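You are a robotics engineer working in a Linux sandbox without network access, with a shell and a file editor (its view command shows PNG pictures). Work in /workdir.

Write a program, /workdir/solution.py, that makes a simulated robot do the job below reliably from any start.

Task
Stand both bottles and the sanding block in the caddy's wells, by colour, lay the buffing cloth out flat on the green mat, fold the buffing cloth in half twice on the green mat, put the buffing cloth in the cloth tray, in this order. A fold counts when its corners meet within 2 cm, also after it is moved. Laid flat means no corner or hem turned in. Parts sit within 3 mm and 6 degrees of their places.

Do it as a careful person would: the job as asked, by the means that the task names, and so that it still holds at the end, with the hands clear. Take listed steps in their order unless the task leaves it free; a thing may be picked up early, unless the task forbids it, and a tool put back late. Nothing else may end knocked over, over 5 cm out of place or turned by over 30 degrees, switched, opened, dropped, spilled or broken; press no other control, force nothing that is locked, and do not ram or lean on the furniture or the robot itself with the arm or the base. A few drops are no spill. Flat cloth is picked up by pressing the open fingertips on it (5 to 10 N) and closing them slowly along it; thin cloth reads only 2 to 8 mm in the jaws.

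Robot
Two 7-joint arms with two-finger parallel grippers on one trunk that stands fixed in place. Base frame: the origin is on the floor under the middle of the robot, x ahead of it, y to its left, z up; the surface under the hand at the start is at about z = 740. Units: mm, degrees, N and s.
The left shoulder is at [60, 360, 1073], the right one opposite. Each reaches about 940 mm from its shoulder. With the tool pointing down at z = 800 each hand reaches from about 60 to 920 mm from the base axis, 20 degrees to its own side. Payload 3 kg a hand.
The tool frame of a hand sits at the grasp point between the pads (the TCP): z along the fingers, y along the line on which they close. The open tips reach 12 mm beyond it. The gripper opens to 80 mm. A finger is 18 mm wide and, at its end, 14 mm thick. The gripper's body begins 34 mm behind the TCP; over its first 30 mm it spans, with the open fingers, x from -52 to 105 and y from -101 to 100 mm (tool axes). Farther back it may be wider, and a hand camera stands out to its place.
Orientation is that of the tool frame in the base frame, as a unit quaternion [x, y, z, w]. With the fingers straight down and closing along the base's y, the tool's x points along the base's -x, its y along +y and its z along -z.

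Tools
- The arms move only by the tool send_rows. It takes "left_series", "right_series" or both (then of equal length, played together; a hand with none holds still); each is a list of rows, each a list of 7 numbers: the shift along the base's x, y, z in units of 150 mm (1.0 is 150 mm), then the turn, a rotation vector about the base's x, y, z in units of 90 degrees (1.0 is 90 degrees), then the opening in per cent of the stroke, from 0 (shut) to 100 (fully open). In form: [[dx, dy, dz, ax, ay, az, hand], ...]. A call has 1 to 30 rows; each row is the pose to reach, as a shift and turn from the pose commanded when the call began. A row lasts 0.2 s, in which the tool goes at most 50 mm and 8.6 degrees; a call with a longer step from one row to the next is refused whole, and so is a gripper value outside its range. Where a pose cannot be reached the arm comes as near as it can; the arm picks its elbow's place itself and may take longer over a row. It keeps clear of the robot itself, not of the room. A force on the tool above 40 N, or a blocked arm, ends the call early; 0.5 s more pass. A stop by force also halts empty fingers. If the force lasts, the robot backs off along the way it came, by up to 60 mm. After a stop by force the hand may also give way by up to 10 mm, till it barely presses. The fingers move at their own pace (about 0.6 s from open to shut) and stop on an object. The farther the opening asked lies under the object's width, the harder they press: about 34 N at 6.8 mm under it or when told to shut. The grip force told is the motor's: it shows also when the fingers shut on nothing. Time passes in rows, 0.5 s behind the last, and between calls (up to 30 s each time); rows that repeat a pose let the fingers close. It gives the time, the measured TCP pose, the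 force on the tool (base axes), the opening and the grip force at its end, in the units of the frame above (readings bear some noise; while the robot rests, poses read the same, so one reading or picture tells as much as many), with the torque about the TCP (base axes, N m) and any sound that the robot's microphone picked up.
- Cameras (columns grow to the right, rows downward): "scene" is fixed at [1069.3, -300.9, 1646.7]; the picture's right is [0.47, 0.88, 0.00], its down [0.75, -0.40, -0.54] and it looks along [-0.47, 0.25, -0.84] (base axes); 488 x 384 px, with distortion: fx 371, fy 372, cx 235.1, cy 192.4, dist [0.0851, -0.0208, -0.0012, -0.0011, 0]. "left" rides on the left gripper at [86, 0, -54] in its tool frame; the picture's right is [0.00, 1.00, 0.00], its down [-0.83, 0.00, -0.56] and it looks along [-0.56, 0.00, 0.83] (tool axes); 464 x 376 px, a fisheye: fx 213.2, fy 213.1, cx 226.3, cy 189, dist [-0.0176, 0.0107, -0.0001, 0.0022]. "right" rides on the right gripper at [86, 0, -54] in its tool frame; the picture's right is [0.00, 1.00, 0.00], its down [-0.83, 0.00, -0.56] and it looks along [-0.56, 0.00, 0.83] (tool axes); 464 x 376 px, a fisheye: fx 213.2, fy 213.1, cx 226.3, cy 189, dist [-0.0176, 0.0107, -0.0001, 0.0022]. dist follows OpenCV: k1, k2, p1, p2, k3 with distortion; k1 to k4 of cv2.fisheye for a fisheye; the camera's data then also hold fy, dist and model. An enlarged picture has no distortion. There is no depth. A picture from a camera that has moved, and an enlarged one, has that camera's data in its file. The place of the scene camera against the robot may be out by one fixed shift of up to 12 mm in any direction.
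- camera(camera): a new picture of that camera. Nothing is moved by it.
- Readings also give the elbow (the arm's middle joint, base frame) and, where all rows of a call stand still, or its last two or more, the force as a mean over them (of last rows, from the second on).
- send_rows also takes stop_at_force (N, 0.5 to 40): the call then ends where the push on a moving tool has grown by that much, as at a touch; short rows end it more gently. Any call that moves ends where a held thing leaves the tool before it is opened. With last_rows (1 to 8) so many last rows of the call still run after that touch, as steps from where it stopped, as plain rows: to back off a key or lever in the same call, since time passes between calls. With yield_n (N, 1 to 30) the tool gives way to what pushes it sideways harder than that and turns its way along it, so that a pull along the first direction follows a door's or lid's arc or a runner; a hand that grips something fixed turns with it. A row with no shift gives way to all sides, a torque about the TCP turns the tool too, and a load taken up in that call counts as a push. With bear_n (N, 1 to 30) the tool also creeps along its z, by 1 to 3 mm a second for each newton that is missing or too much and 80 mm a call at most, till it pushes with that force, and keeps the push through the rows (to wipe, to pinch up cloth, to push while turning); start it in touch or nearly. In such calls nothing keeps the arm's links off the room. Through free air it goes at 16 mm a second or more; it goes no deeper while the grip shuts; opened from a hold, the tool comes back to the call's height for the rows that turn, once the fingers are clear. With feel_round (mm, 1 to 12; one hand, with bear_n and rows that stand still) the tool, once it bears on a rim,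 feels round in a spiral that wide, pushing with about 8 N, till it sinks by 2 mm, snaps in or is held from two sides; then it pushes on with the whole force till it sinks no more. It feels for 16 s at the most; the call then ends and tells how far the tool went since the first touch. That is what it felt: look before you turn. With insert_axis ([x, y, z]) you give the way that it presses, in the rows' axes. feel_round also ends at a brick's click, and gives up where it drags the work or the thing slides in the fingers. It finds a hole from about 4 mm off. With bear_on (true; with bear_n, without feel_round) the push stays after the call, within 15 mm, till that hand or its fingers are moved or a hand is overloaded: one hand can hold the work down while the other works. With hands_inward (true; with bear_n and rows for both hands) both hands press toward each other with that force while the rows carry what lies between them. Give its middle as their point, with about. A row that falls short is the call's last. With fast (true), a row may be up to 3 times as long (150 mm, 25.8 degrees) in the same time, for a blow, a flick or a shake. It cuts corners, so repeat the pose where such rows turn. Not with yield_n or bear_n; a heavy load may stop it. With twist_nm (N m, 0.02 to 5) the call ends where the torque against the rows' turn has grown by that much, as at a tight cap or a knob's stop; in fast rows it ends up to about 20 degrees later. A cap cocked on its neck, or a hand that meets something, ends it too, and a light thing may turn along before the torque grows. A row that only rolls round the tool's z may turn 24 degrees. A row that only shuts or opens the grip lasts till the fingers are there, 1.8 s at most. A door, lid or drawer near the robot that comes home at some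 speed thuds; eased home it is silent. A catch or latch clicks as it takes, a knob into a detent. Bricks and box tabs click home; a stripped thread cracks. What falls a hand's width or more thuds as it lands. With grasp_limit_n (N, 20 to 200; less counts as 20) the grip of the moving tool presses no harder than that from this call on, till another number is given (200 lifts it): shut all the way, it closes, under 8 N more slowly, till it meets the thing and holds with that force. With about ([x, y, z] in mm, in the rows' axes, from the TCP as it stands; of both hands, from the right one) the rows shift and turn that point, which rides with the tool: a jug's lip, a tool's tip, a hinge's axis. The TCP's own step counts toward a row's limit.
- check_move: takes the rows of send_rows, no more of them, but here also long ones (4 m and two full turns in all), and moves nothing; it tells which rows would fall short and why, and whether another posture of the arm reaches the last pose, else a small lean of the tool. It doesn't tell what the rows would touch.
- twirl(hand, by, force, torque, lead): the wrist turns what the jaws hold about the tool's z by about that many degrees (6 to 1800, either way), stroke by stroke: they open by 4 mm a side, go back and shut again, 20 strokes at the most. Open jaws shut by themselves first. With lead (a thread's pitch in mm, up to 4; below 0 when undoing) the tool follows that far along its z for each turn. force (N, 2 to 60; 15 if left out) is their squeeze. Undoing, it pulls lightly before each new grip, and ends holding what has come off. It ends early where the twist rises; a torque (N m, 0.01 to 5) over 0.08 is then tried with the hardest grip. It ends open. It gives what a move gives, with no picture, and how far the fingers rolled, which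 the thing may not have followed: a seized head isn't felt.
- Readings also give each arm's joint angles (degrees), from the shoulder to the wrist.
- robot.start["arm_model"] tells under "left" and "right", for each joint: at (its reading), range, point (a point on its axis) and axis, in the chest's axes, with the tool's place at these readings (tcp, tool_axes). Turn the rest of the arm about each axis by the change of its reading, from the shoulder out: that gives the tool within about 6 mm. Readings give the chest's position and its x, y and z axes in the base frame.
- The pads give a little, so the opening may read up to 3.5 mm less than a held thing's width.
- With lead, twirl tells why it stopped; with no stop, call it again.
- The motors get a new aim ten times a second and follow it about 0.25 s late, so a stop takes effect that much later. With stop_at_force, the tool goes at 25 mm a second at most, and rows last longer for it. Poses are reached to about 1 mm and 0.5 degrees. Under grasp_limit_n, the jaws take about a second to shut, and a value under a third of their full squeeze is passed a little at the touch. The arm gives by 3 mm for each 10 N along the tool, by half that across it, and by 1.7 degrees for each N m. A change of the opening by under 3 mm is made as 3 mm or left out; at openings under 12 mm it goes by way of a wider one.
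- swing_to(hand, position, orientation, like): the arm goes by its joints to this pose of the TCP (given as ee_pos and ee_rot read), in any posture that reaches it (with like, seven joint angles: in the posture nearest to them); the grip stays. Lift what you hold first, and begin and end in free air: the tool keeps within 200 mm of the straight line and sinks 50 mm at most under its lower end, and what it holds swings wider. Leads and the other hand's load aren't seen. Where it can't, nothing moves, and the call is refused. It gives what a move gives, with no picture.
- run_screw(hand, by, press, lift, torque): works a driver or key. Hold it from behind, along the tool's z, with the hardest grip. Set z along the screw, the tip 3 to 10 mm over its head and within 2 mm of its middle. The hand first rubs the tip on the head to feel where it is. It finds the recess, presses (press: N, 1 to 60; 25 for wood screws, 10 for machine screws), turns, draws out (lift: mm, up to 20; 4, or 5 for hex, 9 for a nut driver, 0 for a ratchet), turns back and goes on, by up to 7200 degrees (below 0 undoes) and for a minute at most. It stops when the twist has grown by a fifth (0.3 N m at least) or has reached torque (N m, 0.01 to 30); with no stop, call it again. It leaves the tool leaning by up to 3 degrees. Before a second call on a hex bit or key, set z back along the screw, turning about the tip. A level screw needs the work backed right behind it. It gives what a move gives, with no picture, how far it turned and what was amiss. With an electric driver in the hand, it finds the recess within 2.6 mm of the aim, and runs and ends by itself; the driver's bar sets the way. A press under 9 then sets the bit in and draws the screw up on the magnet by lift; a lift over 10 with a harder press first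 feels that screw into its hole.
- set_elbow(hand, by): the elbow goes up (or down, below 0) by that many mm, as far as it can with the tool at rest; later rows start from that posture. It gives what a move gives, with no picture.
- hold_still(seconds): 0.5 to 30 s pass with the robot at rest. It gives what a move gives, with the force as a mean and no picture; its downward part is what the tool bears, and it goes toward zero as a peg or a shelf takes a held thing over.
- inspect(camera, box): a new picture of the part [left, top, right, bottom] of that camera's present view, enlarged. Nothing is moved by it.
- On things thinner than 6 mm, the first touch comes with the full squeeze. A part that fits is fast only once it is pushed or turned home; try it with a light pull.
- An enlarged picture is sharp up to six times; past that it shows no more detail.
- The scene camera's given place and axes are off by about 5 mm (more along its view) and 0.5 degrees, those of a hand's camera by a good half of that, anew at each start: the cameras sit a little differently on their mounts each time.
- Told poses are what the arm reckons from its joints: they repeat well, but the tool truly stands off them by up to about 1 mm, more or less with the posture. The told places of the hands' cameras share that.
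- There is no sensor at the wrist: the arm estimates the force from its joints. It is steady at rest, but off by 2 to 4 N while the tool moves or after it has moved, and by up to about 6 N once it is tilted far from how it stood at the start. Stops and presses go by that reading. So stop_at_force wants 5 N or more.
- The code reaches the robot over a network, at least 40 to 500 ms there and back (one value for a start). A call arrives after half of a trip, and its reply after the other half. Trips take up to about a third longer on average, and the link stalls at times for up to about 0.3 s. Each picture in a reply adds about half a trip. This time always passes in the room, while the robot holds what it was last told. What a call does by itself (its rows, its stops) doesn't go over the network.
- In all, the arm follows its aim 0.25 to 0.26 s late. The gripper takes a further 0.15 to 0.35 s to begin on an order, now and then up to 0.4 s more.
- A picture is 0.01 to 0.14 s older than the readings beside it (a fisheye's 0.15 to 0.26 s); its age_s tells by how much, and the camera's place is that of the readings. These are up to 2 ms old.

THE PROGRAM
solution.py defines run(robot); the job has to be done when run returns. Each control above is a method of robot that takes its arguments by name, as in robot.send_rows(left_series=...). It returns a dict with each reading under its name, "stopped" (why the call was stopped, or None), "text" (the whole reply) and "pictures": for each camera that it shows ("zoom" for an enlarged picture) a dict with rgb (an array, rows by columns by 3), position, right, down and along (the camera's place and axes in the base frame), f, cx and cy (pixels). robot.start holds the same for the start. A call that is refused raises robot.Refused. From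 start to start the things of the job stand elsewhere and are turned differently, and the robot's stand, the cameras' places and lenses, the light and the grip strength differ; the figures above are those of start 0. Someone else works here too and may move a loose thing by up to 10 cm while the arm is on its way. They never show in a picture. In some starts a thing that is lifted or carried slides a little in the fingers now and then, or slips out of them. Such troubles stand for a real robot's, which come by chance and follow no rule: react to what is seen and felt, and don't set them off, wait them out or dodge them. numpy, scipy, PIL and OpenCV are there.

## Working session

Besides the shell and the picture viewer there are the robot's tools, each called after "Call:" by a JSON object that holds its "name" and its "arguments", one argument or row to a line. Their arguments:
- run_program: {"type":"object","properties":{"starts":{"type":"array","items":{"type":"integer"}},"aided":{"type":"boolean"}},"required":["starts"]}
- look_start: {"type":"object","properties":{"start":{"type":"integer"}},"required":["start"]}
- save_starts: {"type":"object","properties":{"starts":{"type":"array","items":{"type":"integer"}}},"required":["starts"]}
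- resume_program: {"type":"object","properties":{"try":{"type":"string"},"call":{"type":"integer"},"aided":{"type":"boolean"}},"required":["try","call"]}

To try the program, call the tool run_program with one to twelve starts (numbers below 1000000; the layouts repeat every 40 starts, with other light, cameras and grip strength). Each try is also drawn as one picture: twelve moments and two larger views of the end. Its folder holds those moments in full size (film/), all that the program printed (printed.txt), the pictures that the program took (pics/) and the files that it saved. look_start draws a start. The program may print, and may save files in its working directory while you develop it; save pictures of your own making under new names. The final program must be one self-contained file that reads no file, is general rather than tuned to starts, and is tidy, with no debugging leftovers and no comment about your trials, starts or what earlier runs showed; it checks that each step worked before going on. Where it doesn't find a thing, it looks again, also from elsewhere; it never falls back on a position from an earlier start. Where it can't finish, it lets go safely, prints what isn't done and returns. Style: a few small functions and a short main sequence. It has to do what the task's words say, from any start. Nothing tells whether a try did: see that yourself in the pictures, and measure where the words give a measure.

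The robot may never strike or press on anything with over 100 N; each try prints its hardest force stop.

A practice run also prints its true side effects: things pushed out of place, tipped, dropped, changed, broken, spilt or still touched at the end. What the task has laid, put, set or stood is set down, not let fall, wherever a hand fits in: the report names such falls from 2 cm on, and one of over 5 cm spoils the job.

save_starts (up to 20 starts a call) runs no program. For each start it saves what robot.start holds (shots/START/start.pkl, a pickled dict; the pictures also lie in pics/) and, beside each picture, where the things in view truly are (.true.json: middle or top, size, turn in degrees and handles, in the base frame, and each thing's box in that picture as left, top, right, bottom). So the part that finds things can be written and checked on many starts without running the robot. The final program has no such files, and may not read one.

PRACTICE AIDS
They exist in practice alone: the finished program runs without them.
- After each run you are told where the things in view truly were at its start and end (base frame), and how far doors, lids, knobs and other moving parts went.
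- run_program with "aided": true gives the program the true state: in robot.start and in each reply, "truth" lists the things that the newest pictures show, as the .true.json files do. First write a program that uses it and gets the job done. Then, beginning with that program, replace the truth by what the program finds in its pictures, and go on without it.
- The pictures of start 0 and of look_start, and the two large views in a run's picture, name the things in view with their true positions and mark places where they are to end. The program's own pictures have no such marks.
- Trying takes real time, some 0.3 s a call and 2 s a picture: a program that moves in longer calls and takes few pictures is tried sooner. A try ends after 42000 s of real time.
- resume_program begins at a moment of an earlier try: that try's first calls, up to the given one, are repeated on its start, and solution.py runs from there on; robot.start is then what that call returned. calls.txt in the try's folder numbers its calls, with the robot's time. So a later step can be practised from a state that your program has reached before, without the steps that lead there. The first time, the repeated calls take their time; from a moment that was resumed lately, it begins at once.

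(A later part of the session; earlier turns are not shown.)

```bash
cd /workdir; cat src/g_fold.py; cat dev/r.sh dev/sp.sh dev/b.sh; ls dev
```

```text
# ---------------------------------------------------------------- folding and stowing the cloth

FOLD_GAP, LANDING = 50.0, 33.0      # scoop for the first fold, and how far short of the lower hem it ends
END_GAP, END_DEPTH, END_LANDING = 45.0, 1.9, 44.0       # the same at the end of the once folded cloth
END_INSET, END_WIDTH = 30.0, 100.0                      # from its open side to the first hand, and on to the second
SPINE_GAP, SPINE_DEPTH = 44.0, 3.1                      # scoop at the second crease
NEST = 14.0                         # the inner layer gains this much in the second fold
SHORT = np.array([[10], [3], [0], [0]])                 # how far the four layers draw back on the way to the tray
SHEAR = np.array([[1], [0.65], [0.25], [0]])            # how far the four layers follow a sliding finger


def seen_near(rig, hand, mat, xy):
    """The points of cloth round a place on the mat, from that place, as the camera of a holding hand shows them."""
    plan = Plan(picture(rig, hand), xy, 70, MAT + 3, 0.7)
    mask = ndimage.binary_opening(cloth_mask(plan, mat), iterations=2)
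    return plan.points[mask.ravel(), :2] - xy


def corner_near(rig, hand, mat, xy, back, out):
    """The corner of the lying cloth near a place, whose two edges face these ways."""
    points = seen_near(rig, hand, mat, xy)
    if len(points) < 500:
        return xy
    points = points[np.linalg.norm(points - points[np.argmax(points @ (out + back))], axis=1) < 30]
    return xy + np.percentile(points @ back, 98) * back + np.percentile(points @ out, 99) * out


def at_edge(spots, outline, inward, gap):
    """The poses of a scoop, each shifted to where the edge truly is in front of its fingers."""
    def shift(xy):
        points = outline[np.abs((outline - xy) @ left_of(inward)) < 13] - xy
        return min(points @ inward, default=SHY - gap) + gap - SHY

    return {h: changed(q, xy=q[:2] + shift(q[:2] + TIP * finger_way(q)[:2]) * inward) for h, q in spots.items()}


def smooth_corner(rig, corner, across, along):
    """Smooths a corner next to a grip: twice across the edge that was gripped, and once along it."""
    for inset in (13, 36):
        smooth(rig, corner + inset * along + 6 * across, across, END_DEPTH)
    smooth(rig, corner + 6 * along + 18 * across, along, END_DEPTH)


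def uncurl(rig, sheet, corner):
    """Bends a corner of the flat cloth down if it curls up: a ridge is raised next to its tip, and drawn out again."""
    inward = sheet.inward(corner)
    for least in (13, 7, 4, 4):
        stack = Stack(rig, corner, inward, MAT)
        dbg_curl(rig, stack)
        if stack.curl < 3:
            return
        smooth(rig, stack.top[:2] - 0.3 * stack.tip[2] * inward, inward, HEM_DEPTH, 40, (12, 33, least, 50), -1)


def zigzag(start, angle, steps):
    return [pair_poses(start + run * way(angle - 90), MAT + z, angle, WIDTH) for run, z in steps]


def reaching_pair(middle, z, angle):
    """Both hands one behind the other, tilted as far as the farther one needs it and lifted clear of the bench."""
    for tilt in range(0, 31, 2):
        poses = pair_poses(middle, z, angle, END_WIDTH, tilt * np.sign(way(angle)[0]) * way(angle))
        if all(stretch(h, q) < ARM_SPAN for h, q in poses.items()):
            break
    lift = max(0, 9 - min(map(body_height, poses.values())))
    return {h: changed(q, z=z + lift) for h, q in poses.items()}


def end_over_end(obstacles, a, b):
    """The cost, the poses to scoop and those to carry for the easiest way to lay corner a of the once folded cloth
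    onto corner b. Its open side runs between them and faces the robot."""
    options, inward = [], unit(b - a)
    across = -left_of(inward) * np.sign(inward[1])
    start = a + (END_INSET + END_WIDTH / 2) * across
    for hand, tilt in itertools.product(HANDS, (0, 7)):
        angle = 90 + wrap(heading(-SIDE[hand] * across) - 90)
        spots = pair_poses(start + (END_GAP - SHY) * inward, MAT + 17, angle, END_WIDTH, tilt * across)
        path = [reaching_pair(start + run * inward + 2 * across, MAT + z, angle)
                for run, z in ((105, 88), (HALF, 108), (200, 96), (norm(b - a) - END_LANDING, 48))]
        cost = (strain({h: scooping(q, inward, END_DEPTH, END_GAP) for h, q in spots.items()}, obstacles, True)
                + strain(path[-1], obstacles, True) + tilt)
        options.append((cost, spots, path))
    return min(options, key=first)


def place_for_folds(mat, obstacles, side):
    """Where the open side of the once folded cloth is best laid, for its end on this side to be folded over:
    its middle and its angle."""
    def cost(start, angle):
        end = side * HALF * way(angle)
        return (sum(end_over_end(obstacles, start + error + end, start + error - end)[0] for error in ((8, -15), (8, 15)))
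                + sum(strain(s, obstacles) for s in zigzag(start - end / 12, angle, [(210, 130), (LANDING, 22)]))
                + 6 * max(0, 20 + overhang(mat, start + HALF / 2 * way(angle - 90), angle, (CLOTH, HALF))))

    return min(((mat.at(u + 2.4 * abs(turn), v), mat.angle + 90 + side * turn)
                for u in (-168, -181) for v in range(-40, 41, 16) for turn in range(0, 25, 6)), key=lambda place: cost(*place))


def lay_half_over(rig, mat, sheet, side, start, angle):
    """Lifts the flat cloth by its near hem, lays half of it away from the robot and the other half back on top,
    onto the lower corners as they are seen. Returns those corners."""
    (_, spots), middle = min(((hem_grasp(mat, rig.obstacles, m, unit(sheet.centre - m), WIDTH), m) for m in sheet.middles
                              if m[0] < sheet.centre[0] - 60), key=lambda o: o[0][0])
    inward = unit(sheet.centre - middle)
    facing = heading(inward) + 90
    lift = zigzag(middle, facing, [(60, 150)]) + swing(middle + 90 * inward, facing, start - 66 * way(angle - 90), angle, MAT + 315, WIDTH)
    require(spots and scoop(rig, at_edge(spots, sheet.outline, inward, FOLD_GAP), inward, HEM_DEPTH, FOLD_GAP) and carry(rig, lift, hold=5)
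            and carry(rig, zigzag(start, angle, ((-66, 270), (210, 130), (170, 108), (120, 78))), step=22, hold=1), 'the first fold was not made')
    for steps in ([(LANDING + 30, 62)], [(LANDING + 12, 38), (LANDING, 22)]):
        left, right = (corner_near(rig, h, mat, start + SIDE[h] * HALF * way(angle), way(angle + 90), SIDE[h] * way(angle))
                       for h in HANDS)
        log('  corners', left.round(), right.round(), ((left + right) / 2 - start).round())
        start, angle = (left + right) / 2 - side * 6 * way(angle), heading(left - right)
        require(carry(rig, zigzag(start, angle, steps), step=15, hold=1), 'the first fold was not made')
    let_go(rig, HANDS)
    for end in (1, -1):
        smooth_corner(rig, start + end * HALF * way(angle), way(angle - 90), -end * way(angle))
    return left, right


def take_end(rig, spots, near, inward):
    """Grips both layers at an end by their faces. The hand at the crease goes first and raises the edge for the other one."""
    far, spots = OTHER[near], {**spots, near: changed(spots[near], xy=spots[near][:2] - 12 * inward)}
    raised = changed(spots[far], xy=spots[far][:2] + 12 * inward + 13 * unit((spots[near] - spots[far])[:2]), z=MAT + 52)
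    depths = pin(rig, spots, inward, END_DEPTH, END_GAP)
    return (depths and gather(rig, {far: spots[far]}, inward, depths, END_GAP) and carry(rig, [{far: raised}], step=10, exact=True)
            and gather(rig, {near: spots[near]}, inward, depths, END_GAP))


def lay_end_over(rig, strip, a, b):
    """Lays the end of the once folded cloth that has corner a onto the one with corner b.
    The opening hands go on forward as far as there is room, so that the gripped edge does not fall back."""
    inward, (cost, spots, path) = unit(b - a), end_over_end(rig.obstacles, a, b)
    near = min(HANDS, key=lambda h: norm(spots[h][:2] - a))
    if not take_end(rig, at_edge(spots, strip.outline, inward, END_GAP), near, inward):
        return False
    dbg_end(rig, near, inward, 'shut')
    if not carry(rig, path[:2], step=18, hold=1, exact=True):
        return False
    dbg_end(rig, near, inward, 'up')
    if not carry(rig, path[2:], step=18, hold=1, exact=True):
        return False
    room = next((run for run in range(30, 0, -5) if all(clearance(changed(q, xy=q[:2] + run * inward), rig.obstacles) > 6
                                                        for q in path[-1].values())), 0)
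    log('RESULT fold2', near, round(cost), rig.opening(near), rig.opening(OTHER[near]), room, '@', rig.robot.calls)
    rig.grip(HANDS, [16, 30])
    rig.move({h: [changed(q, xy=q[:2] + room * inward, z=q[2] + up, gap=30) for up in (5, 90)] for h, q in path[-1].items()}, step=10)
    return True


def spine_of(square, lead):
    """The middle of the second crease, which faces about this way, and the way that it faces."""
    middles = np.roll(square.middles, -np.argmax(square.middles @ lead), axis=0)
    return middles[0], unit(middles[0] - middles[2] + left_of(middles[3] - middles[1]))


def draw_into_tray(rig, hand, tray, square, lead):
    """Takes the folded cloth by its second crease, which faces this way, and draws it over the rim into the tray.
    The grip is well away from the open side, where it would pull the layers apart."""
    middle, lead = spine_of(square, lead)
    middle, into = middle - SIDE[hand] * 28 * left_of(lead), SIDE[hand] * tray.axes[1]
    spots = at_edge({hand: pose(middle, MAT + 17, yaw_for(hand, middle, heading(lead) + 90, 180), gap=0)}, square.outline, -lead, SPINE_GAP)
    q = spots[hand]
    path = [changed(q, z=830)] + [changed(q, xy=tray.at(u, SIDE[hand] * v), z=z, yaw=q[3] + wrap(heading(into) - heading(lead)))
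                                  for u, v, z in ((-8, -110, 830), (22, 15, 830), (31, 48, 800), (36, 68, TRAY_FLOOR + 20))]
    if not scoop(rig, spots, -lead, SPINE_DEPTH, SPINE_GAP):
        return False
    dbg_end(rig, hand, -lead, 'spine')
    if not carry(rig, [{hand: p} for p in path], step=15, hold=1):
        return False
    dbg_end(rig, hand, -into, 'laid')
    let_go(rig, [hand])
    return True


def folded_shape(rig, mat, xy, long):
    """The sides of the folded cloth round a place, which must be half as wide as the cloth and this long."""
    view = see_cloth(rig, mat, xy, long / 2 + 62)
    dbg(rig, 's', view)
    quad = Quad(view.outline)
    log('RESULT shape', np.round(quad.spans), round(quad.blunt), round(quad.ragged), 'call', rig.robot.calls)
    require(quad.matches(HALF + 5, long, 32), 'the cloth is not folded in half')
    return quad


def match_pairs(rig, strip, corners, aims):
    """Slides the upper corners of the once folded cloth to these offsets from the lower ones.
    Returns guesses at the two corners of each end."""
    ends, unsure = [scattered([*corner, MAT], 0, 5) for corner in corners], {0, 1}
    for attempt, k in itertools.product(range(4), (1, 0)):
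        if k in unsure:
            inward = strip.inward(corners[k])
            stack = Stack(rig, corners[k], inward, MAT)
            ends[k] = stack.sift(scattered(ends[k], 0, 1.5), SHEAR[::3])
            dbg_stack(rig, stack, ends[k])
            shift = (ends[k][:, 1].mean(0) - stack.top)[:2] + aims[k]
            if attempt == 3 or norm(shift) < 5 + 1.5 * attempt:
                require(norm(shift) < 10 + rig.slack and apart(ends[k][..., :2]).mean() < 20, 'the corners of the first fold do not meet')
                unsure.remove(k)
            else:
                nudge(rig, stack.top[:2] + 22 * inward, inward, shift, MAT)
                unsure |= {1 - k} if norm(shift) > 17 else set()
    return ends


def match_stack(rig, square, guesses, floor, limit):
    """Slides the upper layers at the open corner onto the lower ones. Takes and returns guesses at the four corners."""
    shifts = np.mgrid[-30:31:2, -30:31:2, :1].reshape(3, -1).T
    for attempt in range(5):
        corner = guesses[:, 3, :2].mean(0)
        inward = square.inward(corner)
        stack = Stack(rig, corner, inward, floor)
        guesses = stack.sift(scattered(guesses, 0, 3, 2, 1.2), SHEAR)
        dbg_stack(rig, stack, guesses)
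        gap, shift = min(((apart(guesses[:200] + SHEAR * s).mean() + 0.15 * norm(s), s) for s in shifts), key=first)
        if floor == MAT and not attempt and stack.tip[2] > 14:
            smooth(rig, stack.top[:2], inward, END_DEPTH)
        elif attempt == 4 or np.percentile(apart(guesses), 80) < 14 + attempt or gap > apart(guesses[:200]).mean() - 0.7:
            break
        else:
            nudge(rig, stack.top[:2] + 24 * inward, inward, 1.15 * shift[:2] - inward, floor)
    require(stack.neat > 0.92 - 0.008 * (limit - 16.5 + rig.slack), 'a corner of the cloth is turned in')
    require(np.median(apart(guesses)) < limit + rig.slack / 4, 'the corners of the folded cloth do not meet')
    return guesses


def fold_once(rig, mat, sheet, side):
    """Folds the flat cloth in half. Returns guesses at the corners that meet at each end, those on this side first."""
    for corner in sheet.corners:
        uncurl(rig, sheet, corner)
    sheet = Quad(see_cloth(rig, mat, sheet.centre).outline)
    a, b = lay_half_over(rig, mat, sheet, side, *place_for_folds(mat, rig.obstacles, side))[::side]
    strip = folded_shape(rig, mat, mat.at(-70, 0), CLOTH)
    out = 2 * unit(strip.middles[3] - strip.centre)
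    return match_pairs(rig, strip, (a, b), (NEST * unit(b - a) + out, 2 * unit(b - a) + out))


def fold_again(rig, mat, ends):
    """Folds the cloth in half once more, its first end onto the other.
    Returns its sides, the way that the new crease faces, and guesses at the corners."""
    a, b = (guesses[:, 1, :2].mean(0) for guesses in ends)
    ahead, offset = np.array([*unit(b - a), 0]), 0.8 * (ends[0][:, 0] - ends[0][:, 1])
    guesses = ends[1][:, [1, 1, 0, 1]]
    guesses[:, 1] += offset + np.outer(NEST + 2 - 2 * offset @ ahead, ahead)
    for _ in range(3):
        strip = folded_shape(rig, mat, mat.at(-70, 0), CLOTH)
        if lay_end_over(rig, strip, a, b):
            square = folded_shape(rig, mat, strip.centre + (b - a) / 4, HALF + 5)
            return square, unit(a - b), match_stack(rig, square, scattered(guesses, 0, 7, 2.5, 1), MAT, 19.5)
        let_go(rig, HANDS)
    raise Failed('the second fold was not made')


def stow(rig, mat, tray, square, lead, guesses):
    """Puts the folded cloth in the tray, and sets its corners right again. The lower ones keep their place against the crease."""
    hand = 'left' if mat.local(tray.centre)[1] > 0 else 'right'
    for _ in range(3):
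        square = folded_shape(rig, mat, square.centre, HALF + 5)
        if draw_into_tray(rig, hand, tray, square, lead):
            stowed = folded_shape(rig, mat, tray.centre, HALF + 5)
            log('RESULT in tray', (tray.local(stowed.centre) * [1, SIDE[hand]]).round(), round(tray.inset(stowed.outline).min()), round(SIDE[hand] * wrap(heading(stowed.middles[0] - stowed.middles[2]) - tray.angle, 90)))
            require(tray.inset(stowed.outline).min() > -6, 'the cloth does not lie in the tray')
            (old, faced), (new, faces) = spine_of(square, lead), spine_of(stowed, SIDE[hand] * tray.axes[1])
            moved = put((guesses + SHORT * [*faced, 0] - [*old, MAT]).reshape(-1, 3),
                        [*(new - 4 * faces), TRAY_FLOOR, heading(faces) - heading(faced)]).reshape(guesses.shape)
            return match_stack(rig, stowed, scattered(scattered(moved, 5), 0, 4, 2, 0), TRAY_FLOOR, 16.5)
        put_down(rig, mat)
    raise Failed('the cloth was not put in the tray')
#!/bin/bash
for d in runs/$1_start*; do echo -n "== ${d#*start} $(grep -c '  -> ' $d/log.txt)r "; grep -E 'RESULT (flat|curl|WOULD|strip|fold2|dropped|square|think|tray|FAILED|DONE)' $d/log.txt | sed -e 's/RESULT //' -e 's/ | given.*//' -e 's/flat.* \(0\.[0-9]*\|1\.0\) .* call \([0-9]*\).*/F\1/' -e 's/strip//; s/curl //; s/dropped [^ ]*/D/; s/the corners of the folded cloth are//' -e 's/square/SQ/' -e 's/^tray/T/' -e 's/think /~/' -e 's/fold2 [a-z]* [0-9]*/f/; s/ @.*//' -e 's/ real.*//' | cut -c1-70 | tr '\n' ';' | sed -e 's/ *;/;/g; s/;~/~/g'; echo; done
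#!/bin/bash
n=$1; shift
for s in "$@"; do echo -n "== $s "; grep -E '  -> |RESULT (flat|FAILED|smooth)|  shut|  across|out of reach|NO ROOM|left the tool' runs/${n}_start$s/log.txt | awk '{ if ($1=="->") printf "; %s%s", substr($2,1,2), ($2=="tip"?$3:$3); else if ($1=="across") printf " X"; else if ($1=="shut") {gsub(/[\[\],]/,""); if ($2<1||$2>8||($3!="call"&&($3<1||$3>8))) printf "(%s%s)", $2, ($3=="call"?"":" "$3)} else if ($2=="smooth") printf "[%s/%s]", substr($7,3),substr($10,3); else if ($0~/out of reach/) printf "R"; else if ($0~/NO ROOM/) printf "N"; else if ($0~/left the tool/) printf "L"; else printf "<%s>", $2}'; echo; done
#!/bin/bash
cd /workdir; cat $(ls src/[a-y]*.py) dev/dbg.py "$@" > solution.py; python3 -c "import solution"
Q.pkl
Q2.pkl
an.py
b.sh
base.py
col.py
cs.py
cz.py
dbg.py
dg.py
e1.py
e10.py
e2.py
e3.py
e4.py
e5.py
e6.py
e7.py
e8.py
e9.py
ed.py
f1.py
f2.py
f3.py
f4.py
f5.py
f6.py
f7.py
f8.py
f9.py
final.py
flats.txt
g1.py
g2.py
g3.py
g4.py
g5.py
g6.py
g7.py
g8.py
g_fold_old.txt
g_fold_tent.py
h1.py
h2.py
h3.py
h4.py
h5.py
h6.py
h7.py
h8.py
h9.py
i1.py
i2.py
j1.py
j2.py
j3.py
j4.py
j5.py
j6.py
j7.py
j8.py
k1.py
k2.py
k3.py
k4.py
k5.py
k6.py
k7.py
k8.py
k9.py
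l.sh
l1.txt
m0.py
m1.png
m1.py
m2.png
m2.py
m3.py
m4.py
m5.py
m6.py
m7.py
meas.py
mont.py
n0.py
n1.py
n2.py
n3.py
n4.py
n5.py
o1.py
o2.py
o3.py
p2.py
p3.py
p4.py
q.py
r.sh
s.sh
s2.sh
s3.sh
seq.py
slips.py
sp.sh
stall.py
t1.py
t10.py
t11.py
t12.py
t13.py
t14.py
t15.py
t16.py
t17.py
t18.py
t19.py
t2.py
t3.py
t4.py
t5.py
t6.py
t7.py
t8.py
t9.py
tab.py
tab2.py
tr.py
u1.py
u2.py
u3.py
u4.py
u5.py
u6.py
u7.py
u8.py
u9.py
v1.py
v2.py
v3.py
v4.py
vo.py
vp.py
vq.py
vs.py
vt.py
vz.py
w1.py
y.sh
z.sh
```

```bash
cd /workdir; ls runs | awk -F_ '{print $1}' | sort | uniq -c | awk '$1>3{printf "%s:%s ", $2,$1}'; echo; for n in $(ls runs | awk -F_ '{print $1}' | sort | uniq -c | awk '$1>5 && $2>=150{print $2}'); do echo "#### $n"; for d in runs/${n}_start*; do echo -n "${d#*start}:"; grep -E 'RESULT (FAILED|DONE|WOULD)' $d/log.txt | sed -e 's/RESULT //; s/FAILED the corners of the first.*/c1/; s/FAILED the corners of the folded.*/c2/; s/FAILED a corner.*/tuck/; s/FAILED the first fold.*/f1/; s/FAILED the second fold.*/f2/; s/FAILED the cloth is not folded.*/shape/; s/FAILED time.*/time/; s/ real.*//' | tr '\n' ','; echo -n ' | '; done; echo; done
```

```text
003:4 005:6 006:4 010:5 012:6 013:5 014:4 068:4 069:4 070:8 075:8 076:8 078:6 080:7 083:8 090:8 111:12 123:12 152:12 153:12 156:12 163:12 170:12 172:12 176:12 179:12 
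#### 152
40:WOULD FAIL the corners of the folded cloth are 52 mm apart,shape,FAILED the cloth does not lie flat, | 41:FAILED the cloth was not pinched,shape,FAILED the cloth was not pinched,WOULD FAIL the corners of the folded cloth are 18 mm apart,DONE (97, 98), | 42:FAILED the cloth was not pinched,FAILED the crease was not pinched,WOULD FAIL the corners of the folded cloth are 20 mm apart,WOULD FAIL a corner of the cloth is turned in,WOULD FAIL the corners of the folded cloth are 28 mm apart,DONE (66, 71), | 43: | 44:WOULD FAIL the corners of the folded cloth are 58 mm apart,DONE (70, 70),FAILED again,WOULD FAIL the corners of the folded cloth are 47 mm apart,WOULD FAIL the corners of the folded cloth are 42 mm apart,DONE (42, 42), | 45:WOULD FAIL a corner of the cloth is turned in,WOULD FAIL the corners of the folded cloth are 39 mm apart,WOULD FAIL the corners of the folded cloth are 44 mm apart,DONE (42, 42),FAILED again,WOULD FAIL a corner of the cloth is turned in,DONE (61, 61),FAILED again,WOULD FAIL the corners of the folded cloth are 17 mm apart,WOULD FAIL a corner of the cloth is turned in,DONE (137, 140), | 46:FAILED the cloth does not lie flat, | 47:FAILED the cloth was not folded,DONE (48, 48), | 48:WOULD FAIL the corners of the folded cloth are 38 mm apart,FAILED the cloth was not put in the tray,FAILED the cloth was not pinched,FAILED the cloth was not put in the tray, | 49:WOULD FAIL the corners of the folded cloth are 301 mm apart,WOULD FAIL the corners of the folded cloth are 267 mm apart,FAILED the cloth was not folded,WOULD FAIL the corners of the folded cloth are 297 mm apart,WOULD FAIL the corners of the folded cloth are 285 mm apart,FAILED the crease was not pinched, | 50:WOULD FAIL the corners of the folded cloth are 23 mm apart,DONE (45, 45),FAILED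 again,FAILED the cloth was not folded,FAILED the cloth was not pinched, | 52:FAILED the cloth was not folded,FAILED the cloth was not pinched,shape,FAILED the cloth was not folded,FAILED the crease was not pinched, | 
#### 153
0:WOULD FAIL the corners of the folded cloth are 25 mm apart,WOULD FAIL the corners of the folded cloth are 30 mm apart,WOULD FAIL the corners of the folded cloth are 25 mm apart,DONE (27, 27), | 1:WOULD FAIL the corners of the folded cloth are 22 mm apart,WOULD FAIL the corners of the folded cloth are 21 mm apart,DONE (43, 45), | 12: | 13:WOULD FAIL the corners of the folded cloth are 24 mm apart,DONE (12, 13), | 14:WOULD FAIL the corners of the folded cloth are 22 mm apart,WOULD FAIL the corners of the folded cloth are 24 mm apart,DONE (17, 24), | 15:WOULD FAIL the corners of the folded cloth are 21 mm apart,WOULD FAIL the corners of the folded cloth are 19 mm apart,DONE (31, 31), | 16:WOULD FAIL the corners of the folded cloth are 19 mm apart,WOULD FAIL the corners of the folded cloth are 52 mm apart,shape, | 18:WOULD FAIL the corners of the folded cloth are 22 mm apart,DONE (19, 20), | 3:WOULD FAIL the corners of the folded cloth are 23 mm apart,WOULD FAIL the corners of the folded cloth are 22 mm apart,DONE (19, 29), | 5: | 7:WOULD FAIL the corners of the folded cloth are 23 mm apart,DONE (21, 21), | 9:WOULD FAIL the corners of the folded cloth are 20 mm apart,DONE (20, 21), | 
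#### 156
0:WOULD FAIL the corners of the folded cloth are 20 mm apart,shape, | 1:WOULD FAIL the corners of the folded cloth are 25 mm apart,WOULD FAIL the corners of the folded cloth are 23 mm apart,DONE (25, 28), | 10:WOULD FAIL the corners of the folded cloth are 22 mm apart,DONE (22, 22), | 11: | 14:WOULD FAIL the corners of the folded cloth are 23 mm apart,DONE (27, 31), | 2:WOULD FAIL the corners of the folded cloth are 21 mm apart,shape, | 3:time, | 4:WOULD FAIL the corners of the folded cloth are 24 mm apart,WOULD FAIL the corners of the folded cloth are 29 mm apart,WOULD FAIL the corners of the folded cloth are 26 mm apart,DONE (70, 71), | 5:time, | 7:WOULD FAIL the corners of the folded cloth are 28 mm apart,DONE (67, 67), | 8: | 9:WOULD FAIL the corners of the folded cloth are 21 mm apart,DONE (34, 40), | 
#### 163
0:WOULD FAIL the corners of the folded cloth are 38 mm apart,DONE (30, 33), | 1:WOULD FAIL the corners of the folded cloth are 31 mm apart,DONE (31, 31), | 12:WOULD FAIL a corner of the cloth is turned in,WOULD FAIL the corners of the folded cloth are 30 mm apart,DONE (36, 36), | 14:DONE (33, 33), | 15:WOULD FAIL the corners of the folded cloth are 33 mm apart,WOULD FAIL the corners of the folded cloth are 44 mm apart,DONE (35, 37), | 16:DONE (15, 15), | 17:WOULD FAIL the corners of the folded cloth are 26 mm apart,DONE (21, 21), | 2:DONE (15, 19), | 4:WOULD FAIL a corner of the cloth is turned in,DONE (162, 164), | 5:WOULD FAIL the corners of the folded cloth are 29 mm apart,WOULD FAIL the corners of the folded cloth are 21 mm apart,DONE (34, 38), | 6:f1, | 8:time, | 
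#### 170
10:WOULD FAIL the corners of the folded cloth are 36 mm apart,DONE (36, 36), | 11:WOULD FAIL the corners of the folded cloth are 27 mm apart,WOULD FAIL the corners of the folded cloth are 35 mm apart,DONE (31, 33), | 13:time, | 18:DONE (5, 9), | 19:DONE (14, 17), | 3:DONE (6, 7), | 40:WOULD FAIL a corner of the cloth is turned in,WOULD FAIL the corners of the folded cloth are 22 mm apart,DONE (16, 16), | 41:WOULD FAIL the corners of the folded cloth are 20 mm apart,DONE (21, 21), | 44:WOULD FAIL the corners of the folded cloth are 27 mm apart,WOULD FAIL the corners of the folded cloth are 33 mm apart,DONE (46, 47), | 6:time, | 7:DONE (9, 11), | 9:WOULD FAIL a corner of the cloth is turned in,WOULD FAIL the corners of the folded cloth are 22 mm apart,WOULD FAIL a corner of the cloth is turned in,WOULD FAIL the corners of the folded cloth are 30 mm apart,DONE (28, 31), | 
#### 172
10:c2,c2, | 11:DONE (10, 10), | 12:f1,c2, | 13:DONE (9, 9), | 15:tuck,time, | 17:c2, | 2:DONE (19, 21), | 44:DONE (16, 16), | 5: | 6:time, | 8:tuck, | 9:c2, | 
#### 176
1: | 10:time, | 12: | 14: | 15: | 16: | 17: | 19: | 2: | 6:time, | 8: | 9: | 
#### 179
42:WOULD is,DONE (9, 11), | 43:WOULD is,WOULD do,WOULD is,WOULD do,DONE (34, 39), | 45:WOULD is,WOULD is,WOULD do,DONE (9, 21), | 47:WOULD is,WOULD do,WOULD is,WOULD do,DONE (170, 172), | 49:f2, | 50:WOULD is,WOULD do,DONE (10, 18), | 51:DONE (13, 16), | 52:WOULD is,WOULD do,WOULD is,WOULD do,DONE (162, 162), | 57:DONE (13, 15), | 80:DONE (8, 8), | 81:WOULD do,WOULD do,DONE (25, 26), | 84: | 
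```

```bash
cd /workdir; cat dev/dbg.py; cat dev/final.py; cat dev/o1.py dev/o3.py
```

```text
import pickle, time
_n = [0]
_T0 = time.time()
def log(*a):
    with open('log.txt', 'a') as f: print(*a, file=f)
def truth(r, name, key=None):
    for t in r.get('truth', []):
        if t['name'] == name and (key is None or key in t): return t
def dbg(rig, name, view=None):
    _n[0] += 1; n = f'd{_n[0]:02d}_{name}'
    if view is None:
        c = np.mean([rig.pos(h) for h in HANDS if rig.aim[h][6] < 1] or [np.array([650, 0, 800])], 0)
        r = rig.robot.inspect(camera='scene', box=_box(rig, put(box_body(340, 340, 742, c[2] + 30), [c[0], c[1], 0, 0])))
        cv2.imwrite(n + '.png', r['pictures']['zoom']['rgb'][:, :, ::-1]); t = truth(r, 'buffing cloth')
    else:
        t = rig.__dict__.get('truth_cloth')
        pickle.dump((view.plan.cam, t, view.plan.origin + view.plan.x.shape[0] * view.plan.grain / 2, rig.__dict__.get('mat_dbg')), open(n + '.pkl', 'wb'))
    log(n, 't', rig.read['t'], 'call', rig.robot.calls, [rig.opening(h) for h in HANDS], t and np.array(t['own_corners']).astype(int).tolist(), t and t['lies_open'])
def _box(rig, pts):
    uv = project(rig.robot.start['pictures']['scene'], pts)
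    return [int(v) for v in (*np.clip(uv.min(0), 0, [450, 350]), *np.clip(uv.max(0), 30, [488, 384]))]
class Spy:
    """counts calls, logs stops, keeps the truth"""
    def __init__(s, robot):
        s._r = robot; s.start = robot.start; s.Refused = robot.Refused; s.calls = 0; s.rig = None; s.T = {}; s.keep(robot.start)
        if 'scene' not in s.start.get('pictures', {}) or 'left' not in s.start['pictures'] or 'right' not in s.start['pictures']:
            s.start = dict(s.start); s.start['pictures'] = {}
            for c in ('scene', 'left', 'right'):
                r = robot.camera(camera=c); s.start['pictures'][c] = r['pictures'][c]; s.calls += 1
                s.start['truth'] = s.start.get('truth', []) + r.get('truth', [])
            if 'left_ee_pos' not in s.start:
                r = robot.hold_still(seconds=0.5); s.calls += 1
                s.start.update({k: v for k, v in r.items() if k not in ('pictures', 'truth')})
    def keep(s, r):
        for t in r.get('truth', []): s.T[t['name'] + ('_top' if 'top' in t else '')] = t
    def __getattr__(s, name):
        f = getattr(s._r, name)
        def g(**kw):
            r = f(**kw); s.calls += 1
            if r.get('stopped'): log('  STOP call', s.calls, r["stopped"][:230])
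            if name == 'send_rows':
                extra = [l for l in r['text'].split('\n') if not l.startswith(('t:', 'left_', 'right_', 'chest', 'left joints', 'right joints', 'stop'))]
                if extra: log('  call', s.calls, ' | '.join(extra)[:260])
            if s.rig is not None and truth(r, 'buffing cloth'): s.rig.truth_cloth = truth(r, 'buffing cloth')
            s.last = r; s.keep(r)
            return r
        return g
def dbg_pic(rig, name):
    _n[0] += 1; n = f'p{_n[0]:02d}_{name}'
    (k, cam), = rig.robot.last['pictures'].items()
    pickle.dump((cam, dict(rig.robot.T), {k: v for k, v in rig.read.items() if k not in ('pictures', 'truth')}, dict(rig.mount)), open(n + '.pkl', 'wb'))
    log(n, 't', rig.read['t'], 'call', rig.robot.calls, [rig.read[h + '_joint angles'] for h in HANDS if rig.pos(h)[2] < 1100])
def snap(rig, hand, name, half=60):
    _n[0] += 1; n = f'd{_n[0]:02d}_{name}'
    cam = picture(rig, hand, put(box_body(2*half, 2*half, -half, half/2), [*rig.pos(hand), rig.aim[hand][3]]) if half else None)
    cv2.imwrite(n + '.png', cam['rgb'][::-1, ::-1, ::-1]); t = truth(rig.robot.last, 'buffing cloth')
    log(n, 'call', rig.robot.calls, [rig.opening(h) for h in HANDS], [rig.pos(h).round().tolist() for h in HANDS], t and np.array(t['own_corners']).astype(int).tolist())
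def corners(rig):
    return np.array(rig.robot.T['buffing cloth']['own_corners'])
def dbg_near(rig, plan, mask):
    _n[0] += 1; n = f'd{_n[0]:02d}_near'; im = plan.rgb[:, :, ::-1].copy()
    im[mask & ~ndimage.binary_erosion(mask)] = 255
    t = truth(rig.robot.last, 'buffing cloth')
    for k in (t['own_corners'] if t else []): cv2.circle(im, tuple(((np.array(k[:2]) - plan.origin) / plan.grain).astype(int).tolist()), 2, (255, 0, 255), 1)
    cv2.circle(im, (100, 100), 17, (255, 255, 0), 1)
    cv2.imwrite(n + '.png', im); log(n, 'call', rig.robot.calls, [rig.opening(h) for h in HANDS], t and np.array(t['own_corners']).astype(int).tolist())
def spread_of(rig):
    if 'buffing cloth' not in rig.robot.T: return None
    C = corners(rig); D = C[:, None] - C; return round(float(np.linalg.norm(D[..., :2], axis=2).max())), round(float(np.linalg.norm(D, axis=2).max()))
"""strip the debugging statements and write solution.py"""
import ast,glob,re,sys
s=''.join(open(f).read() for f in sorted(glob.glob('src/[a-y]*.py')))
L=s.split('\n'); drop=set(i for i,l in enumerate(L) if l.rstrip().endswith('# DBG'))
for n in ast.walk(ast.parse(s)):
    if isinstance(n,ast.Expr) and isinstance(n.value,ast.Call) and isinstance(n.value.func,ast.Name) and re.match(r'(log|dbg\w*|snap)$',n.value.func.id):
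        drop|=set(range(n.lineno-1,n.end_lineno))
s='\n'.join(l for i,l in enumerate(L) if i not in drop).rstrip()+'\n'
out=sys.argv[1] if len(sys.argv)>1 else 'solution.py'
open(out,'w').write(s); t=ast.parse(s)
assert not re.search(r'dbg|DBG|Spy|[^.]log\(|truth|\.calls',s), re.findall(r'.*(?:dbg|DBG|Spy|[^.]log\(|truth|\.calls).*',s)
used={n.id for n in ast.walk(t) if isinstance(n,ast.Name) and isinstance(n.ctx,ast.Load)}|{n.attr for n in ast.walk(t) if isinstance(n,ast.Attribute) and isinstance(n.ctx,ast.Load)}
import builtins
defined=set(dir(builtins))|{n.name for n in ast.walk(t) if isinstance(n,(ast.FunctionDef,ast.ClassDef,ast.ExceptHandler))}|{n.id for n in ast.walk(t) if isinstance(n,ast.Name) and isinstance(n.ctx,ast.Store)}|{n.arg for n in ast.walk(t) if isinstance(n,ast.arg)}|{a.asname or a.name for n in ast.walk(t) if isinstance(n,(ast.Import,ast.ImportFrom)) for a in n.names}
print('undefined',{n.id for n in ast.walk(t) if isinstance(n,ast.Name)}-defined)
print('unused',sorted(x for x in (defined-set(dir(builtins))|{n.attr for n in ast.walk(t) if isinstance(n,ast.Attribute) and isinstance(n.ctx,ast.Store)})-used if x))
for f in ast.walk(t):
    if isinstance(f,ast.FunctionDef):
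        st={n.id for n in ast.walk(f) if isinstance(n,ast.Name) and isinstance(n.ctx,ast.Store)}|{a.arg for a in f.args.args}
        ld={n.id for n in ast.walk(f) if isinstance(n,ast.Name) and isinstance(n.ctx,ast.Load)}
        if st-ld-{'_','self'}: print('  ',f.name,st-ld-{'_','self'})
print(len(s.split('\n')),'lines; over 130:',sum(len(l)>130 for l in s.split('\n')))
def run(robot):
    rig,mat=begin(robot); tray=rig.tray; side=rig.side=int(np.sign(mat.local(tray.centre)[1]))
    for hand in HANDS: mat=measure_mat(rig,hand,mat)
    sheet=Quad(find_cloth(rig,mat,tray).outline); dbg_flat(rig,mat,sheet,side)
    try:
        ends=fold_once(rig,mat,sheet,side); folded=fold_again(rig,mat,ends); stow(rig,mat,tray,*folded); dbg_done(rig)
    except Failed as e: log('RESULT FAILED',e)
def dbg_smooth(rig,view,quad):
    if time.time()-_T0>1300: raise Failed('time')
    if quad.matches(CLOTH - 10, CLOTH - 10, 36): log('RESULT smooth',len(flaws(view,quad)),f'curl {view.curls().max():.2f} area {view.area/CLOTH**2:.3f}',round(quad.blunt),round(quad.ragged),rig.truth_cloth['lies_open'],rig.truth_cloth['top_z'],f'd{_n[0]}','@',rig.robot.calls)
def run(robot):
    rig,mat=begin(robot); tray=rig.tray
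    try:
        for hand in HANDS: mat=measure_mat(rig,hand,mat)
        corner=None
        while time.time()-_T0<900:
            sheet=spread_cloth(rig,mat,tray,corner); dbg_flat(rig,mat,sheet,1); corner=sheet.corners[0]
    except Failed as e: log('RESULT FAILED',e)
```

```bash
cd /workdir; cp -r src src_bak179; cat dev/slips.py; cat dev/p4.py; cat dev/ed.py; python3 dev/slips.py 2>&1 | tail -40
```

```text
import glob,re,sys
n=0
for f in sorted(glob.glob(f'runs/{sys.argv[1] if len(sys.argv)>1 else ""}*/log.txt')):
    L=open(f).read().split('\n')
    if not any(l.startswith('carried [') and not l.endswith(']') for l in L): continue
    n+=1; name=''
    for i,l in enumerate(L):
        if l.startswith('hover'): name=l.split()[1]
        if l.startswith('grip '): g=float(l.split()[1])
        if l.startswith('carried') and not l.endswith(']'):
            o=float(l.split()[-1]); nx=[x for x in L[i+1:i+4] if x.startswith('seat ')]
            z=float(re.findall(r'-?\d+\.\d*',nx[0])[2]) if nx else None
            if abs(o-g)>3 or z is None or z>4: print(f[5:-8],name,g,o,z,re.findall(r'row \d+',L[i-1]),l[8:][-40:])
print(n)

def pinch3(rig, spots, press=7, above=7):
    rig.move({h: [changed(q, z=950), changed(q, z=MAT + 90)] for h, q in spots.items()})
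    rig.move({h: [changed(q, z=MAT + TIP + above)] for h, q in spots.items()}, step=25)
    rig.move({h: [changed(q, z=MAT + TIP + above-6)] for h, q in spots.items()}, step=1.2)
    for _ in range(2):
        if not any([rig.grip([h], [q[6]] * 2, bear_n=press) for h,q in spots.items()]): break
    log('pressed',[(rig.pos(h)[2],rig.read[h+'_ft_force']) for h in spots])
    rig.read=rig.robot.send_rows(**{h+'_series':[[0,0,0,0,0,0,float(x/.8)] for x in [*np.linspace(q[6],0,7)[1:],0]] for h,q in spots.items()})
    if rig.read['stopped']: rig.grip(spots, [0])
    for h in spots:
        rig.aim[h] = rig.measured(h, 0)
    log('pinch', [(h, rig.opening(h), rig.pos(h).round().tolist()) for h in spots])
def strip59():
    SL,SR=np.array([556,141.]),np.array([763,-69.]); f=unit(SR-SL); n=left_of(f)
    return SL,SR,f,n
def scoop(rig, spots, d, push, above, press=5, pic=True):
    rig.move({h: [changed(q, z=950), changed(q, z=MAT + 90)] for h, q in spots.items()})
    rig.move({h: [changed(q, z=MAT + TIP + above)] for h, q in spots.items()}, step=25)
    rig.move({h: [changed(q, z=MAT + TIP + above-6)] for h, q in spots.items()}, step=1.2)
    for h,q in spots.items(): rig.grip([h], [q[6]] * 2, bear_n=press)
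    log('pressed',[(rig.pos(h).tolist(),rig.read[h+'_ft_force']) for h in spots])
    if push:
        rig.read=rig.robot.send_rows(**{h+'_series':[[float(d[0]*x/150),float(d[1]*x/150),0,0,0,0,float(q[6]/.8)] for x in np.linspace(0,push,int(push/4)+1)[1:]] for h,q in spots.items()})
        log('pushed',[(rig.pos(h).tolist(),rig.read[h+'_ft_force']) for h in spots])
        if pic: snap(rig,list(spots)[0],'pushed',42)
    rig.read=rig.robot.send_rows(**{h+'_series':[[0,0,0,0,0,0,float(x/.8)] for x in [*np.linspace(q[6],0,7)[1:],0]] for h,q in spots.items()})
    if rig.read['stopped']: rig.grip(spots, [0])
    for h in spots:
        rig.aim[h] = rig.measured(h, 0)
    log('pinch', [(h, rig.opening(h), rig.pos(h).round().tolist()) for h in spots])
import re
def sub(f,a,b,n=1):
    f='src/'+f+'.py' if '/' not in f else f
    s=open(f).read(); assert a in s,(f,a); open(f,'w').write(s.replace(a,b,n))
def fn(f,name,new):
    """replace a top-level def/class by new text"""
    f='src/'+f+'.py' if '/' not in f else f
    s=open(f).read(); m=re.search(rf'^(def|class) {name}\b.*?(?=^\S(?<![\)\]])|\Z)',s[:],re.S|re.M)
    a=m.start(); m2=re.search(r'^\S',s[s.index('\n',a):],re.M); b=s.index('\n',a)+m2.start() if m2 else len(s)
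    new=new.strip('\n'); open(f,'w').write(s[:a]+(new+('\n\n\n' if m2 else '\n') if new else '')+s[b:])
153_start16 polish 41.9 0.0 None ['row 4'] [21, 21, 49, 49, 49, 49, 97, 97] 0.0
153_start5 sanding 30.0 0.0 None ['row 9'] [21, 21, 21, 21, 49, 49, 49, 49] 0.0
153_start9 polish 41.0 9.8 None ['row 6'] [21, 49, 49, 49, 49, 49, 49] 9.8
153_start9 sanding 30.0 30.0 17.4 [] 21, 21, 21, 21, 21, 49, 49, 49, 49] 30.0
156_start11 sealant 31.6 0.0 None ['row 23'] , 21, 21, 21, 49, 49, 105, 105, 105] 0.0
156_start11 sealant 31.6 20.9 None [] 21, 49, 49, 49, 105, 105, 105, 105] 20.9
156_start8 polish 41.1 21.4 None [] 21, 21, 21, 21, 49, 49, 49, 97, 97] 21.4
156_start9 polish 40.8 20.5 None ['row 4'] [21, 49, 49, 49, 49, 49, 49] 20.5
163_start12 sanding 30.0 0.0 None ['row 7'] [21, 21, 21, 21, 21, 49, 49, 49, 49] 0.0
163_start12 sealant 32.5 0.0 None ['row 5'] [21, 21, 49, 49, 49, 49, 49] 0.0
163_start16 sanding 30.0 0.0 None ['row 30']  21, 21, 21, 49, 49, 49, 49, 49, 49] 0.0
163_start16 polish 42.4 21.3 None ['row 8'] [21, 21, 49, 49, 49, 49, 49] 21.3
163_start16 polish 41.6 0.0 None ['row 7'] [21, 21, 49, 49, 49, 49, 49] 0.0
163_start16 sanding 30.0 30.0 14.0 [] 21, 33, 33, 33, 21, 49, 49, 49, 49] 30.0
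163_start5 sanding 30.0 28.9 35.1 [] [21, 21, 21, 21, 49, 49, 49, 49] 28.9
163_start5 polish 41.3 0.0 None ['row 7']  21, 21, 21, 21, 49, 49, 49, 49, 49] 0.0
170_start11 polish 40.9 20.3 None ['row 5'] 21, 21, 21, 21, 49, 49, 49, 49, 49] 20.3
170_start13 sealant 31.4 0.0 None ['row 9']  21, 21, 21, 21, 21, 49, 49, 49, 49] 0.0
170_start19 sealant 31.6 0.0 None ['row 9']  21, 21, 21, 21, 21, 49, 49, 49, 49] 0.0
170_start41 sealant 32.1 0.0 None ['row 12']  21, 21, 21, 21, 21, 49, 49, 49, 49] 0.0
170_start41 polish 42.4 0.0 None ['row 4'] [21, 21, 49, 49, 49, 49, 49] 0.0
170_start7 sanding 30.1 0.0 None ['row 6'] [33, 49, 49, 49, 49, 49, 49] 0.0
170_start7 sanding 30.1 30.1 15.2 [] 21, 21, 21, 49, 49, 49, 49, 49, 49] 30.1
170_start9 sanding 30.0 0.0 None ['row 5']  21, 21, 21, 21, 21, 49, 49, 49, 49] 0.0
172_start11 sealant 31.6 31.3 7.5 [] 49, 21, 21, 21, 21, 49, 49, 49, 49] 31.3
172_start12 polish 42.6 16.6 None ['row 4'] 21, 21, 21, 21, 49, 49, 49, 49, 49] 16.6
172_start2 sealant 31.7 0.0 None ['row 8']  21, 21, 21, 21, 21, 49, 49, 49, 49] 0.0
172_start44 sealant 32.2 32.2 16.6 [] [21, 21, 49, 49, 49, 49, 49] 32.2
172_start5 sanding 30.0 0.0 None ['row 9'] [21, 21, 21, 21, 49, 49, 49, 49] 0.0
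179_start45 sanding 30.0 0.0 None ['row 6'] [21, 21, 21, 21, 49, 49, 49, 49] 0.0
179_start47 sealant 31.3 0.0 None ['row 12']  21, 21, 21, 21, 21, 49, 49, 49, 49] 0.0
179_start49 sanding 30.0 30.0 15.4 [] 21, 21, 21, 21, 21, 49, 49, 49, 49] 30.0
179_start51 sealant 32.8 0.0 None ['row 9']  21, 21, 21, 21, 21, 49, 49, 49, 49] 0.0
179_start52 sanding 30.0 0.0 None ['row 7'] [21, 21, 21, 21, 21, 49, 49, 49, 49] 0.0
179_start52 polish 42.4 20.3 None ['row 7'] 21, 21, 21, 21, 49, 49, 49, 49, 49] 20.3
179_start52 polish 42.4 0.0 None ['row 4'] [21, 21, 49, 49, 49, 49, 49] 0.0
179_start80 polish 42.4 42.4 17.2 [] 21, 21, 21, 21, 49, 49, 49, 49, 49] 42.4
179_start81 sealant 31.5 0.0 None ['row 8']  21, 21, 21, 21, 21, 49, 49, 49, 49] 0.0
179_start84 sanding 30.0 0.0 None ['row 10']  21, 21, 49, 49, 49, 49, 49, 49, 49] 0.0
101
```

```bash
cd /workdir; grep -nE 'stand up|stood|ink|STOP|call [0-9]+ [A-Za-z]|carried|grip ' runs/179_start84/log.txt | cut -c1-230 | head -40; echo; grep -nE 'stand up|stood|ink|STOP|carried' runs/172_start5/log.txt | cut -c1-200 | head -20; grep -nE '_wide' runs/179_start84/log.txt runs/172_start5/log.txt | cut -c1-70 | awk '{print $1,$5}' | tr '\n' ' '
```

```text
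16:grip 32.0 27.2 [717.  331.9 803.9]
17:carried [21, 21, 49, 49, 49, 49, 49] 32.0
18:  STOP call 22 stopped in row 9 (left hand): the force on the tool changed by as much as was asked; the commanded pose now lies on the row's line, as far along as the tool got
33:grip 30.0 26.8 [833.5 325.  777.2]
34:  STOP call 36 stopped in row 10 (left hand): the held thing left the tool; the commanded pose is now the measured one
35:carried [21, 21, 21, 21, 21, 21, 21, 21, 21, 21, 21, 21, 21, 21, 21, 21, 21, 21, 49, 49, 49, 49, 49, 49, 49] 0.0
46:ink {None: 0.0, 0: 0.0, 90: 0.0, 180: 0.027, 270: 0.0} [46.  49.5 30. ] [772. 322. 740. 136.]
51:grip 41.6 26.6 [499.4 270.4 812.1]
52:carried [21, 49, 49, 49, 49, 49] 41.6
53:  STOP call 55 stopped in row 9 (left hand): the force on the tool changed by as much as was asked; the commanded pose now lies on the row's line, as far along as the tool got
64:ink {None: 0.0, 0: 0.0, 90: 0.0, 180: 0.024, 270: 0.0} [46.  49.5 30. ] [772. 322. 740. 135.]
66:stand up 232 [ 782.  312.  761. -225.  -14.   14.   72.] [ 842.  312.  778. -124.   34.   52.   72.]
69:grip 50.0 26.9 [784.6 310.4 760.8]
70:  STOP call 73 stopped in row 16 (left hand): the held thing left the tool; the commanded pose is now the measured one
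71:  call 73 heard: thud
72:stood [ 0.19845276 -0.13905812 70.1       ]
83:ink {None: 0.0, 0: 0.0, 90: 0.0, 180: 0.007, 270: 0.0} [46.  49.5 30. ] [811. 279. 740.  74.]
85:stand up 55 [ 815.  292.  761. -106.   -6.  -19.   72.] [ 875.  292.  778. -125.   35.   51.   72.]
88:grip 50.0 27.2 [813.6 291.5 761.9]
89:  STOP call 91 stopped in row 4 (left hand): the held thing left the tool; the commanded pose is now the measured one
90:stood [-61.33769948  -0.34005826 117.2       ]
100:ink {None: 0.0, 0: 0.0, 90: 0.0, 180: 0.028, 270: 0.0} [46.  49.5 30. ] [774. 304. 740.  65.]
102:stand up 70 [768. 291. 761.  65.   9.  18.  72.] [ 828.  291.  778. -125.   36.   51.   72.]
105:grip 50.0 27.0 [769.4 290.4 760.4]
106:  STOP call 109 stopped in row 4 (left hand): the held thing left the tool; the commanded pose is now the measured one
107:stood [-60.20078584  -0.48013285 128.3       ]
118:ink {None: 0.0, 0: 0.004, 90: 0.0, 180: 0.0, 270: 0.0} [46.  49.5 30. ] [852. 347. 740.  20.]
120:stand up 1185 [ 865.  351.  761. -160.   -9.   -3.   72.] [ 865.  351.  778. -121.   32.   53.   72.]
130:ink {None: 0.0, 0: 0.0, 90: 0.0, 180: 0.01, 270: 0.0} [46.  49.5 30. ] [852. 346. 740. 200.]
131:stand up 63 [839. 342. 761.  20.   9.   3.  72.] [ 869.  290.  778. -125.   36.   51.   72.]
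134:grip 50.0 27.4 [839.7 340.6 761.2]
135:  call 135 left hand out of reach, approached as far as the arm can: row 14 (row 14: the arm is stretched; short by 3.0 mm and 5.0 degrees)
136:stood [-25.76240554  40.5091219  173.1       ]
137:  call 136 heard: thud
147:ink {None: 0.0, 0: 0.0, 90: 0.0, 180: 0.0, 270: 0.0} [49.5 29.5 46. ] [723. 348. 740.  77.]
148:stand up 164 [ 727.  364.  777. -103.   -4.  -20.   52.] [ 787.  364.  782. -180.   62.    0.   52.]
151:grip 30.0 27.3 [725.  363.  776.9]
152:  STOP call 151 stopped in row 4 (left hand): the held thing left the tool; the commanded pose is now the measured one
153:stood [-61.89545501   1.02889456 152.2       ]
164:ink {None: 0.0, 0: 0.0, 90: 0.0, 180: 0.016, 270: 0.0} [46.  49.5 30. ] [699. 384. 740. 100.]

17:  STOP call 20 stopped in row 9 (right hand): the held thing left the tool; the commanded pose is now the measured one
18:carried [21, 21, 21, 21, 49, 49, 49, 49] 0.0
30:ink {None: 0.0, 0: 0.0, 90: 0.0, 180: 0.0, 270: 0.0} [46.  49.5 30. ] [ 679. -296.  740.   53.]
35:carried [21, 21, 21, 21, 21, 51, 51, 51, 51, 51, 49, 49] 32.4
47:ink {None: 0.0, 0: 0.0, 90: 0.0, 180: 0.0, 270: 0.0} [46.  49.5 30. ] [ 679. -296.  740.   53.]
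52:carried [21, 21, 21, 21, 21, 49, 49, 49, 49, 49] 42.4
67:ink {None: 0.0, 0: 0.0, 90: 0.0, 180: 0.0, 270: 0.0} [46.  49.5 30. ] [ 679. -296.  740.   53.]
68:stand up 1136 [ 688. -285.  761. -127.   -6.   -8.   72.] [ 658. -337.  778.  122.   33.  -52.   72.]
78:ink {None: 0.0, 0: 0.0, 90: 0.0, 180: 0.0, 270: 0.0} [46.  49.5 30. ] [ 679. -296.  740.   53.]
79:stand up 1138 [ 688. -285.  761. -127.   -6.   -8.   72.] [ 658. -337.  778.  122.   33.  -52.   72.]
89:ink {None: 0.0, 0: 0.0, 90: 0.0, 180: 0.0, 270: 0.0} [46.  49.5 30. ] [ 679. -296.  740.   53.]
90:stand up 1147 [ 688. -285.  761. -127.   -6.   -8.   72.] [ 658. -337.  778.  122.   33.  -52.   72.]
100:ink {None: 0.0, 0: 0.0, 90: 0.0, 180: 0.0, 270: 0.0} [46.  49.5 30. ] [ 679. -296.  740.   53.]
102:stand up 1139 [ 688. -285.  761. -127.   -6.   -8.   72.] [ 658. -337.  778.  122.   33.  -52.   72.]
112:ink {None: 0.0, 0: 0.0, 90: 0.0, 180: 0.0, 270: 0.0} [46.  49.5 30. ] [ 679. -296.  740.   53.]
113:stand up 1131 [ 688. -285.  761. -127.   -6.   -8.   72.] [ 658. -337.  778.  122.   33.  -52.   72.]
123:ink {None: 0.0, 0: 0.0, 90: 0.0, 180: 0.0, 270: 0.0} [46.  49.5 30. ] [ 679. -296.  740.   53.]
125:stand up 1144 [ 688. -285.  761. -127.   -6.   -8.   72.] [ 658. -337.  778.  122.   33.  -52.   72.]
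135:ink {None: 0.0, 0: 0.0, 90: 0.0, 180: 0.0, 270: 0.0} [46.  49.5 30. ] [ 679. -296.  740.   53.]
136:stand up 1144 [ 688. -285.  761. -127.   -6.   -8.   72.] [ 658. -337.  778.  122.   33.  -52.   72.]
runs/179_start84/log.txt:2:p01_wide 6 runs/179_start84/log.txt:21:p04_wide 27 runs/179_start84/log.txt:36:p07_wide 40 runs/179_start84/log.txt:55:p11_wide 59 runs/179_start84/log.txt:74:p15_wide 78 runs/179_start84/log.txt:91:p19_wide 95 runs/179_start84/log.txt:109:p23_wide 114 runs/179_start84/log.txt:121:p26_wide 123 runs/179_start84/log.txt:138:p30_wide 139 runs/179_start84/log.txt:155:p34_wide 156 runs/179_start84/log.txt:173:p38_wide 175 runs/179_start84/log.txt:185:p41_wide 184 runs/179_start84/log.txt:197:p44_wide 193 runs/179_start84/log.txt:209:p47_wide 202 runs/179_start84/log.txt:221:p50_wide 211 runs/179_start84/log.txt:233:p53_wide 220 runs/172_start5/log.txt:2:p01_wide 6 runs/172_start5/log.txt:19:p04_wide 24 runs/172_start5/log.txt:37:p08_wide 42 runs/172_start5/log.txt:54:p12_wide 60 runs/172_start5/log.txt:56:p13_wide 62 runs/172_start5/log.txt:58:p14_wide 64 runs/172_start5/log.txt:69:p17_wide 72 runs/172_start5/log.txt:80:p20_wide 80 runs/172_start5/log.txt:91:p23_wide 88 runs/172_start5/log.txt:103:p26_wide 97 runs/172_start5/log.txt:114:p29_wide 105 runs/172_start5/log.txt:126:p32_wide 114 runs/172_start5/log.txt:137:p35_wide 122 runs/172_start5/log.txt:149:p38_wide 131 runs/172_start5/log.txt:160:p41_wide 139 runs/172_start5/log.txt:162:p42_wide 141 
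```

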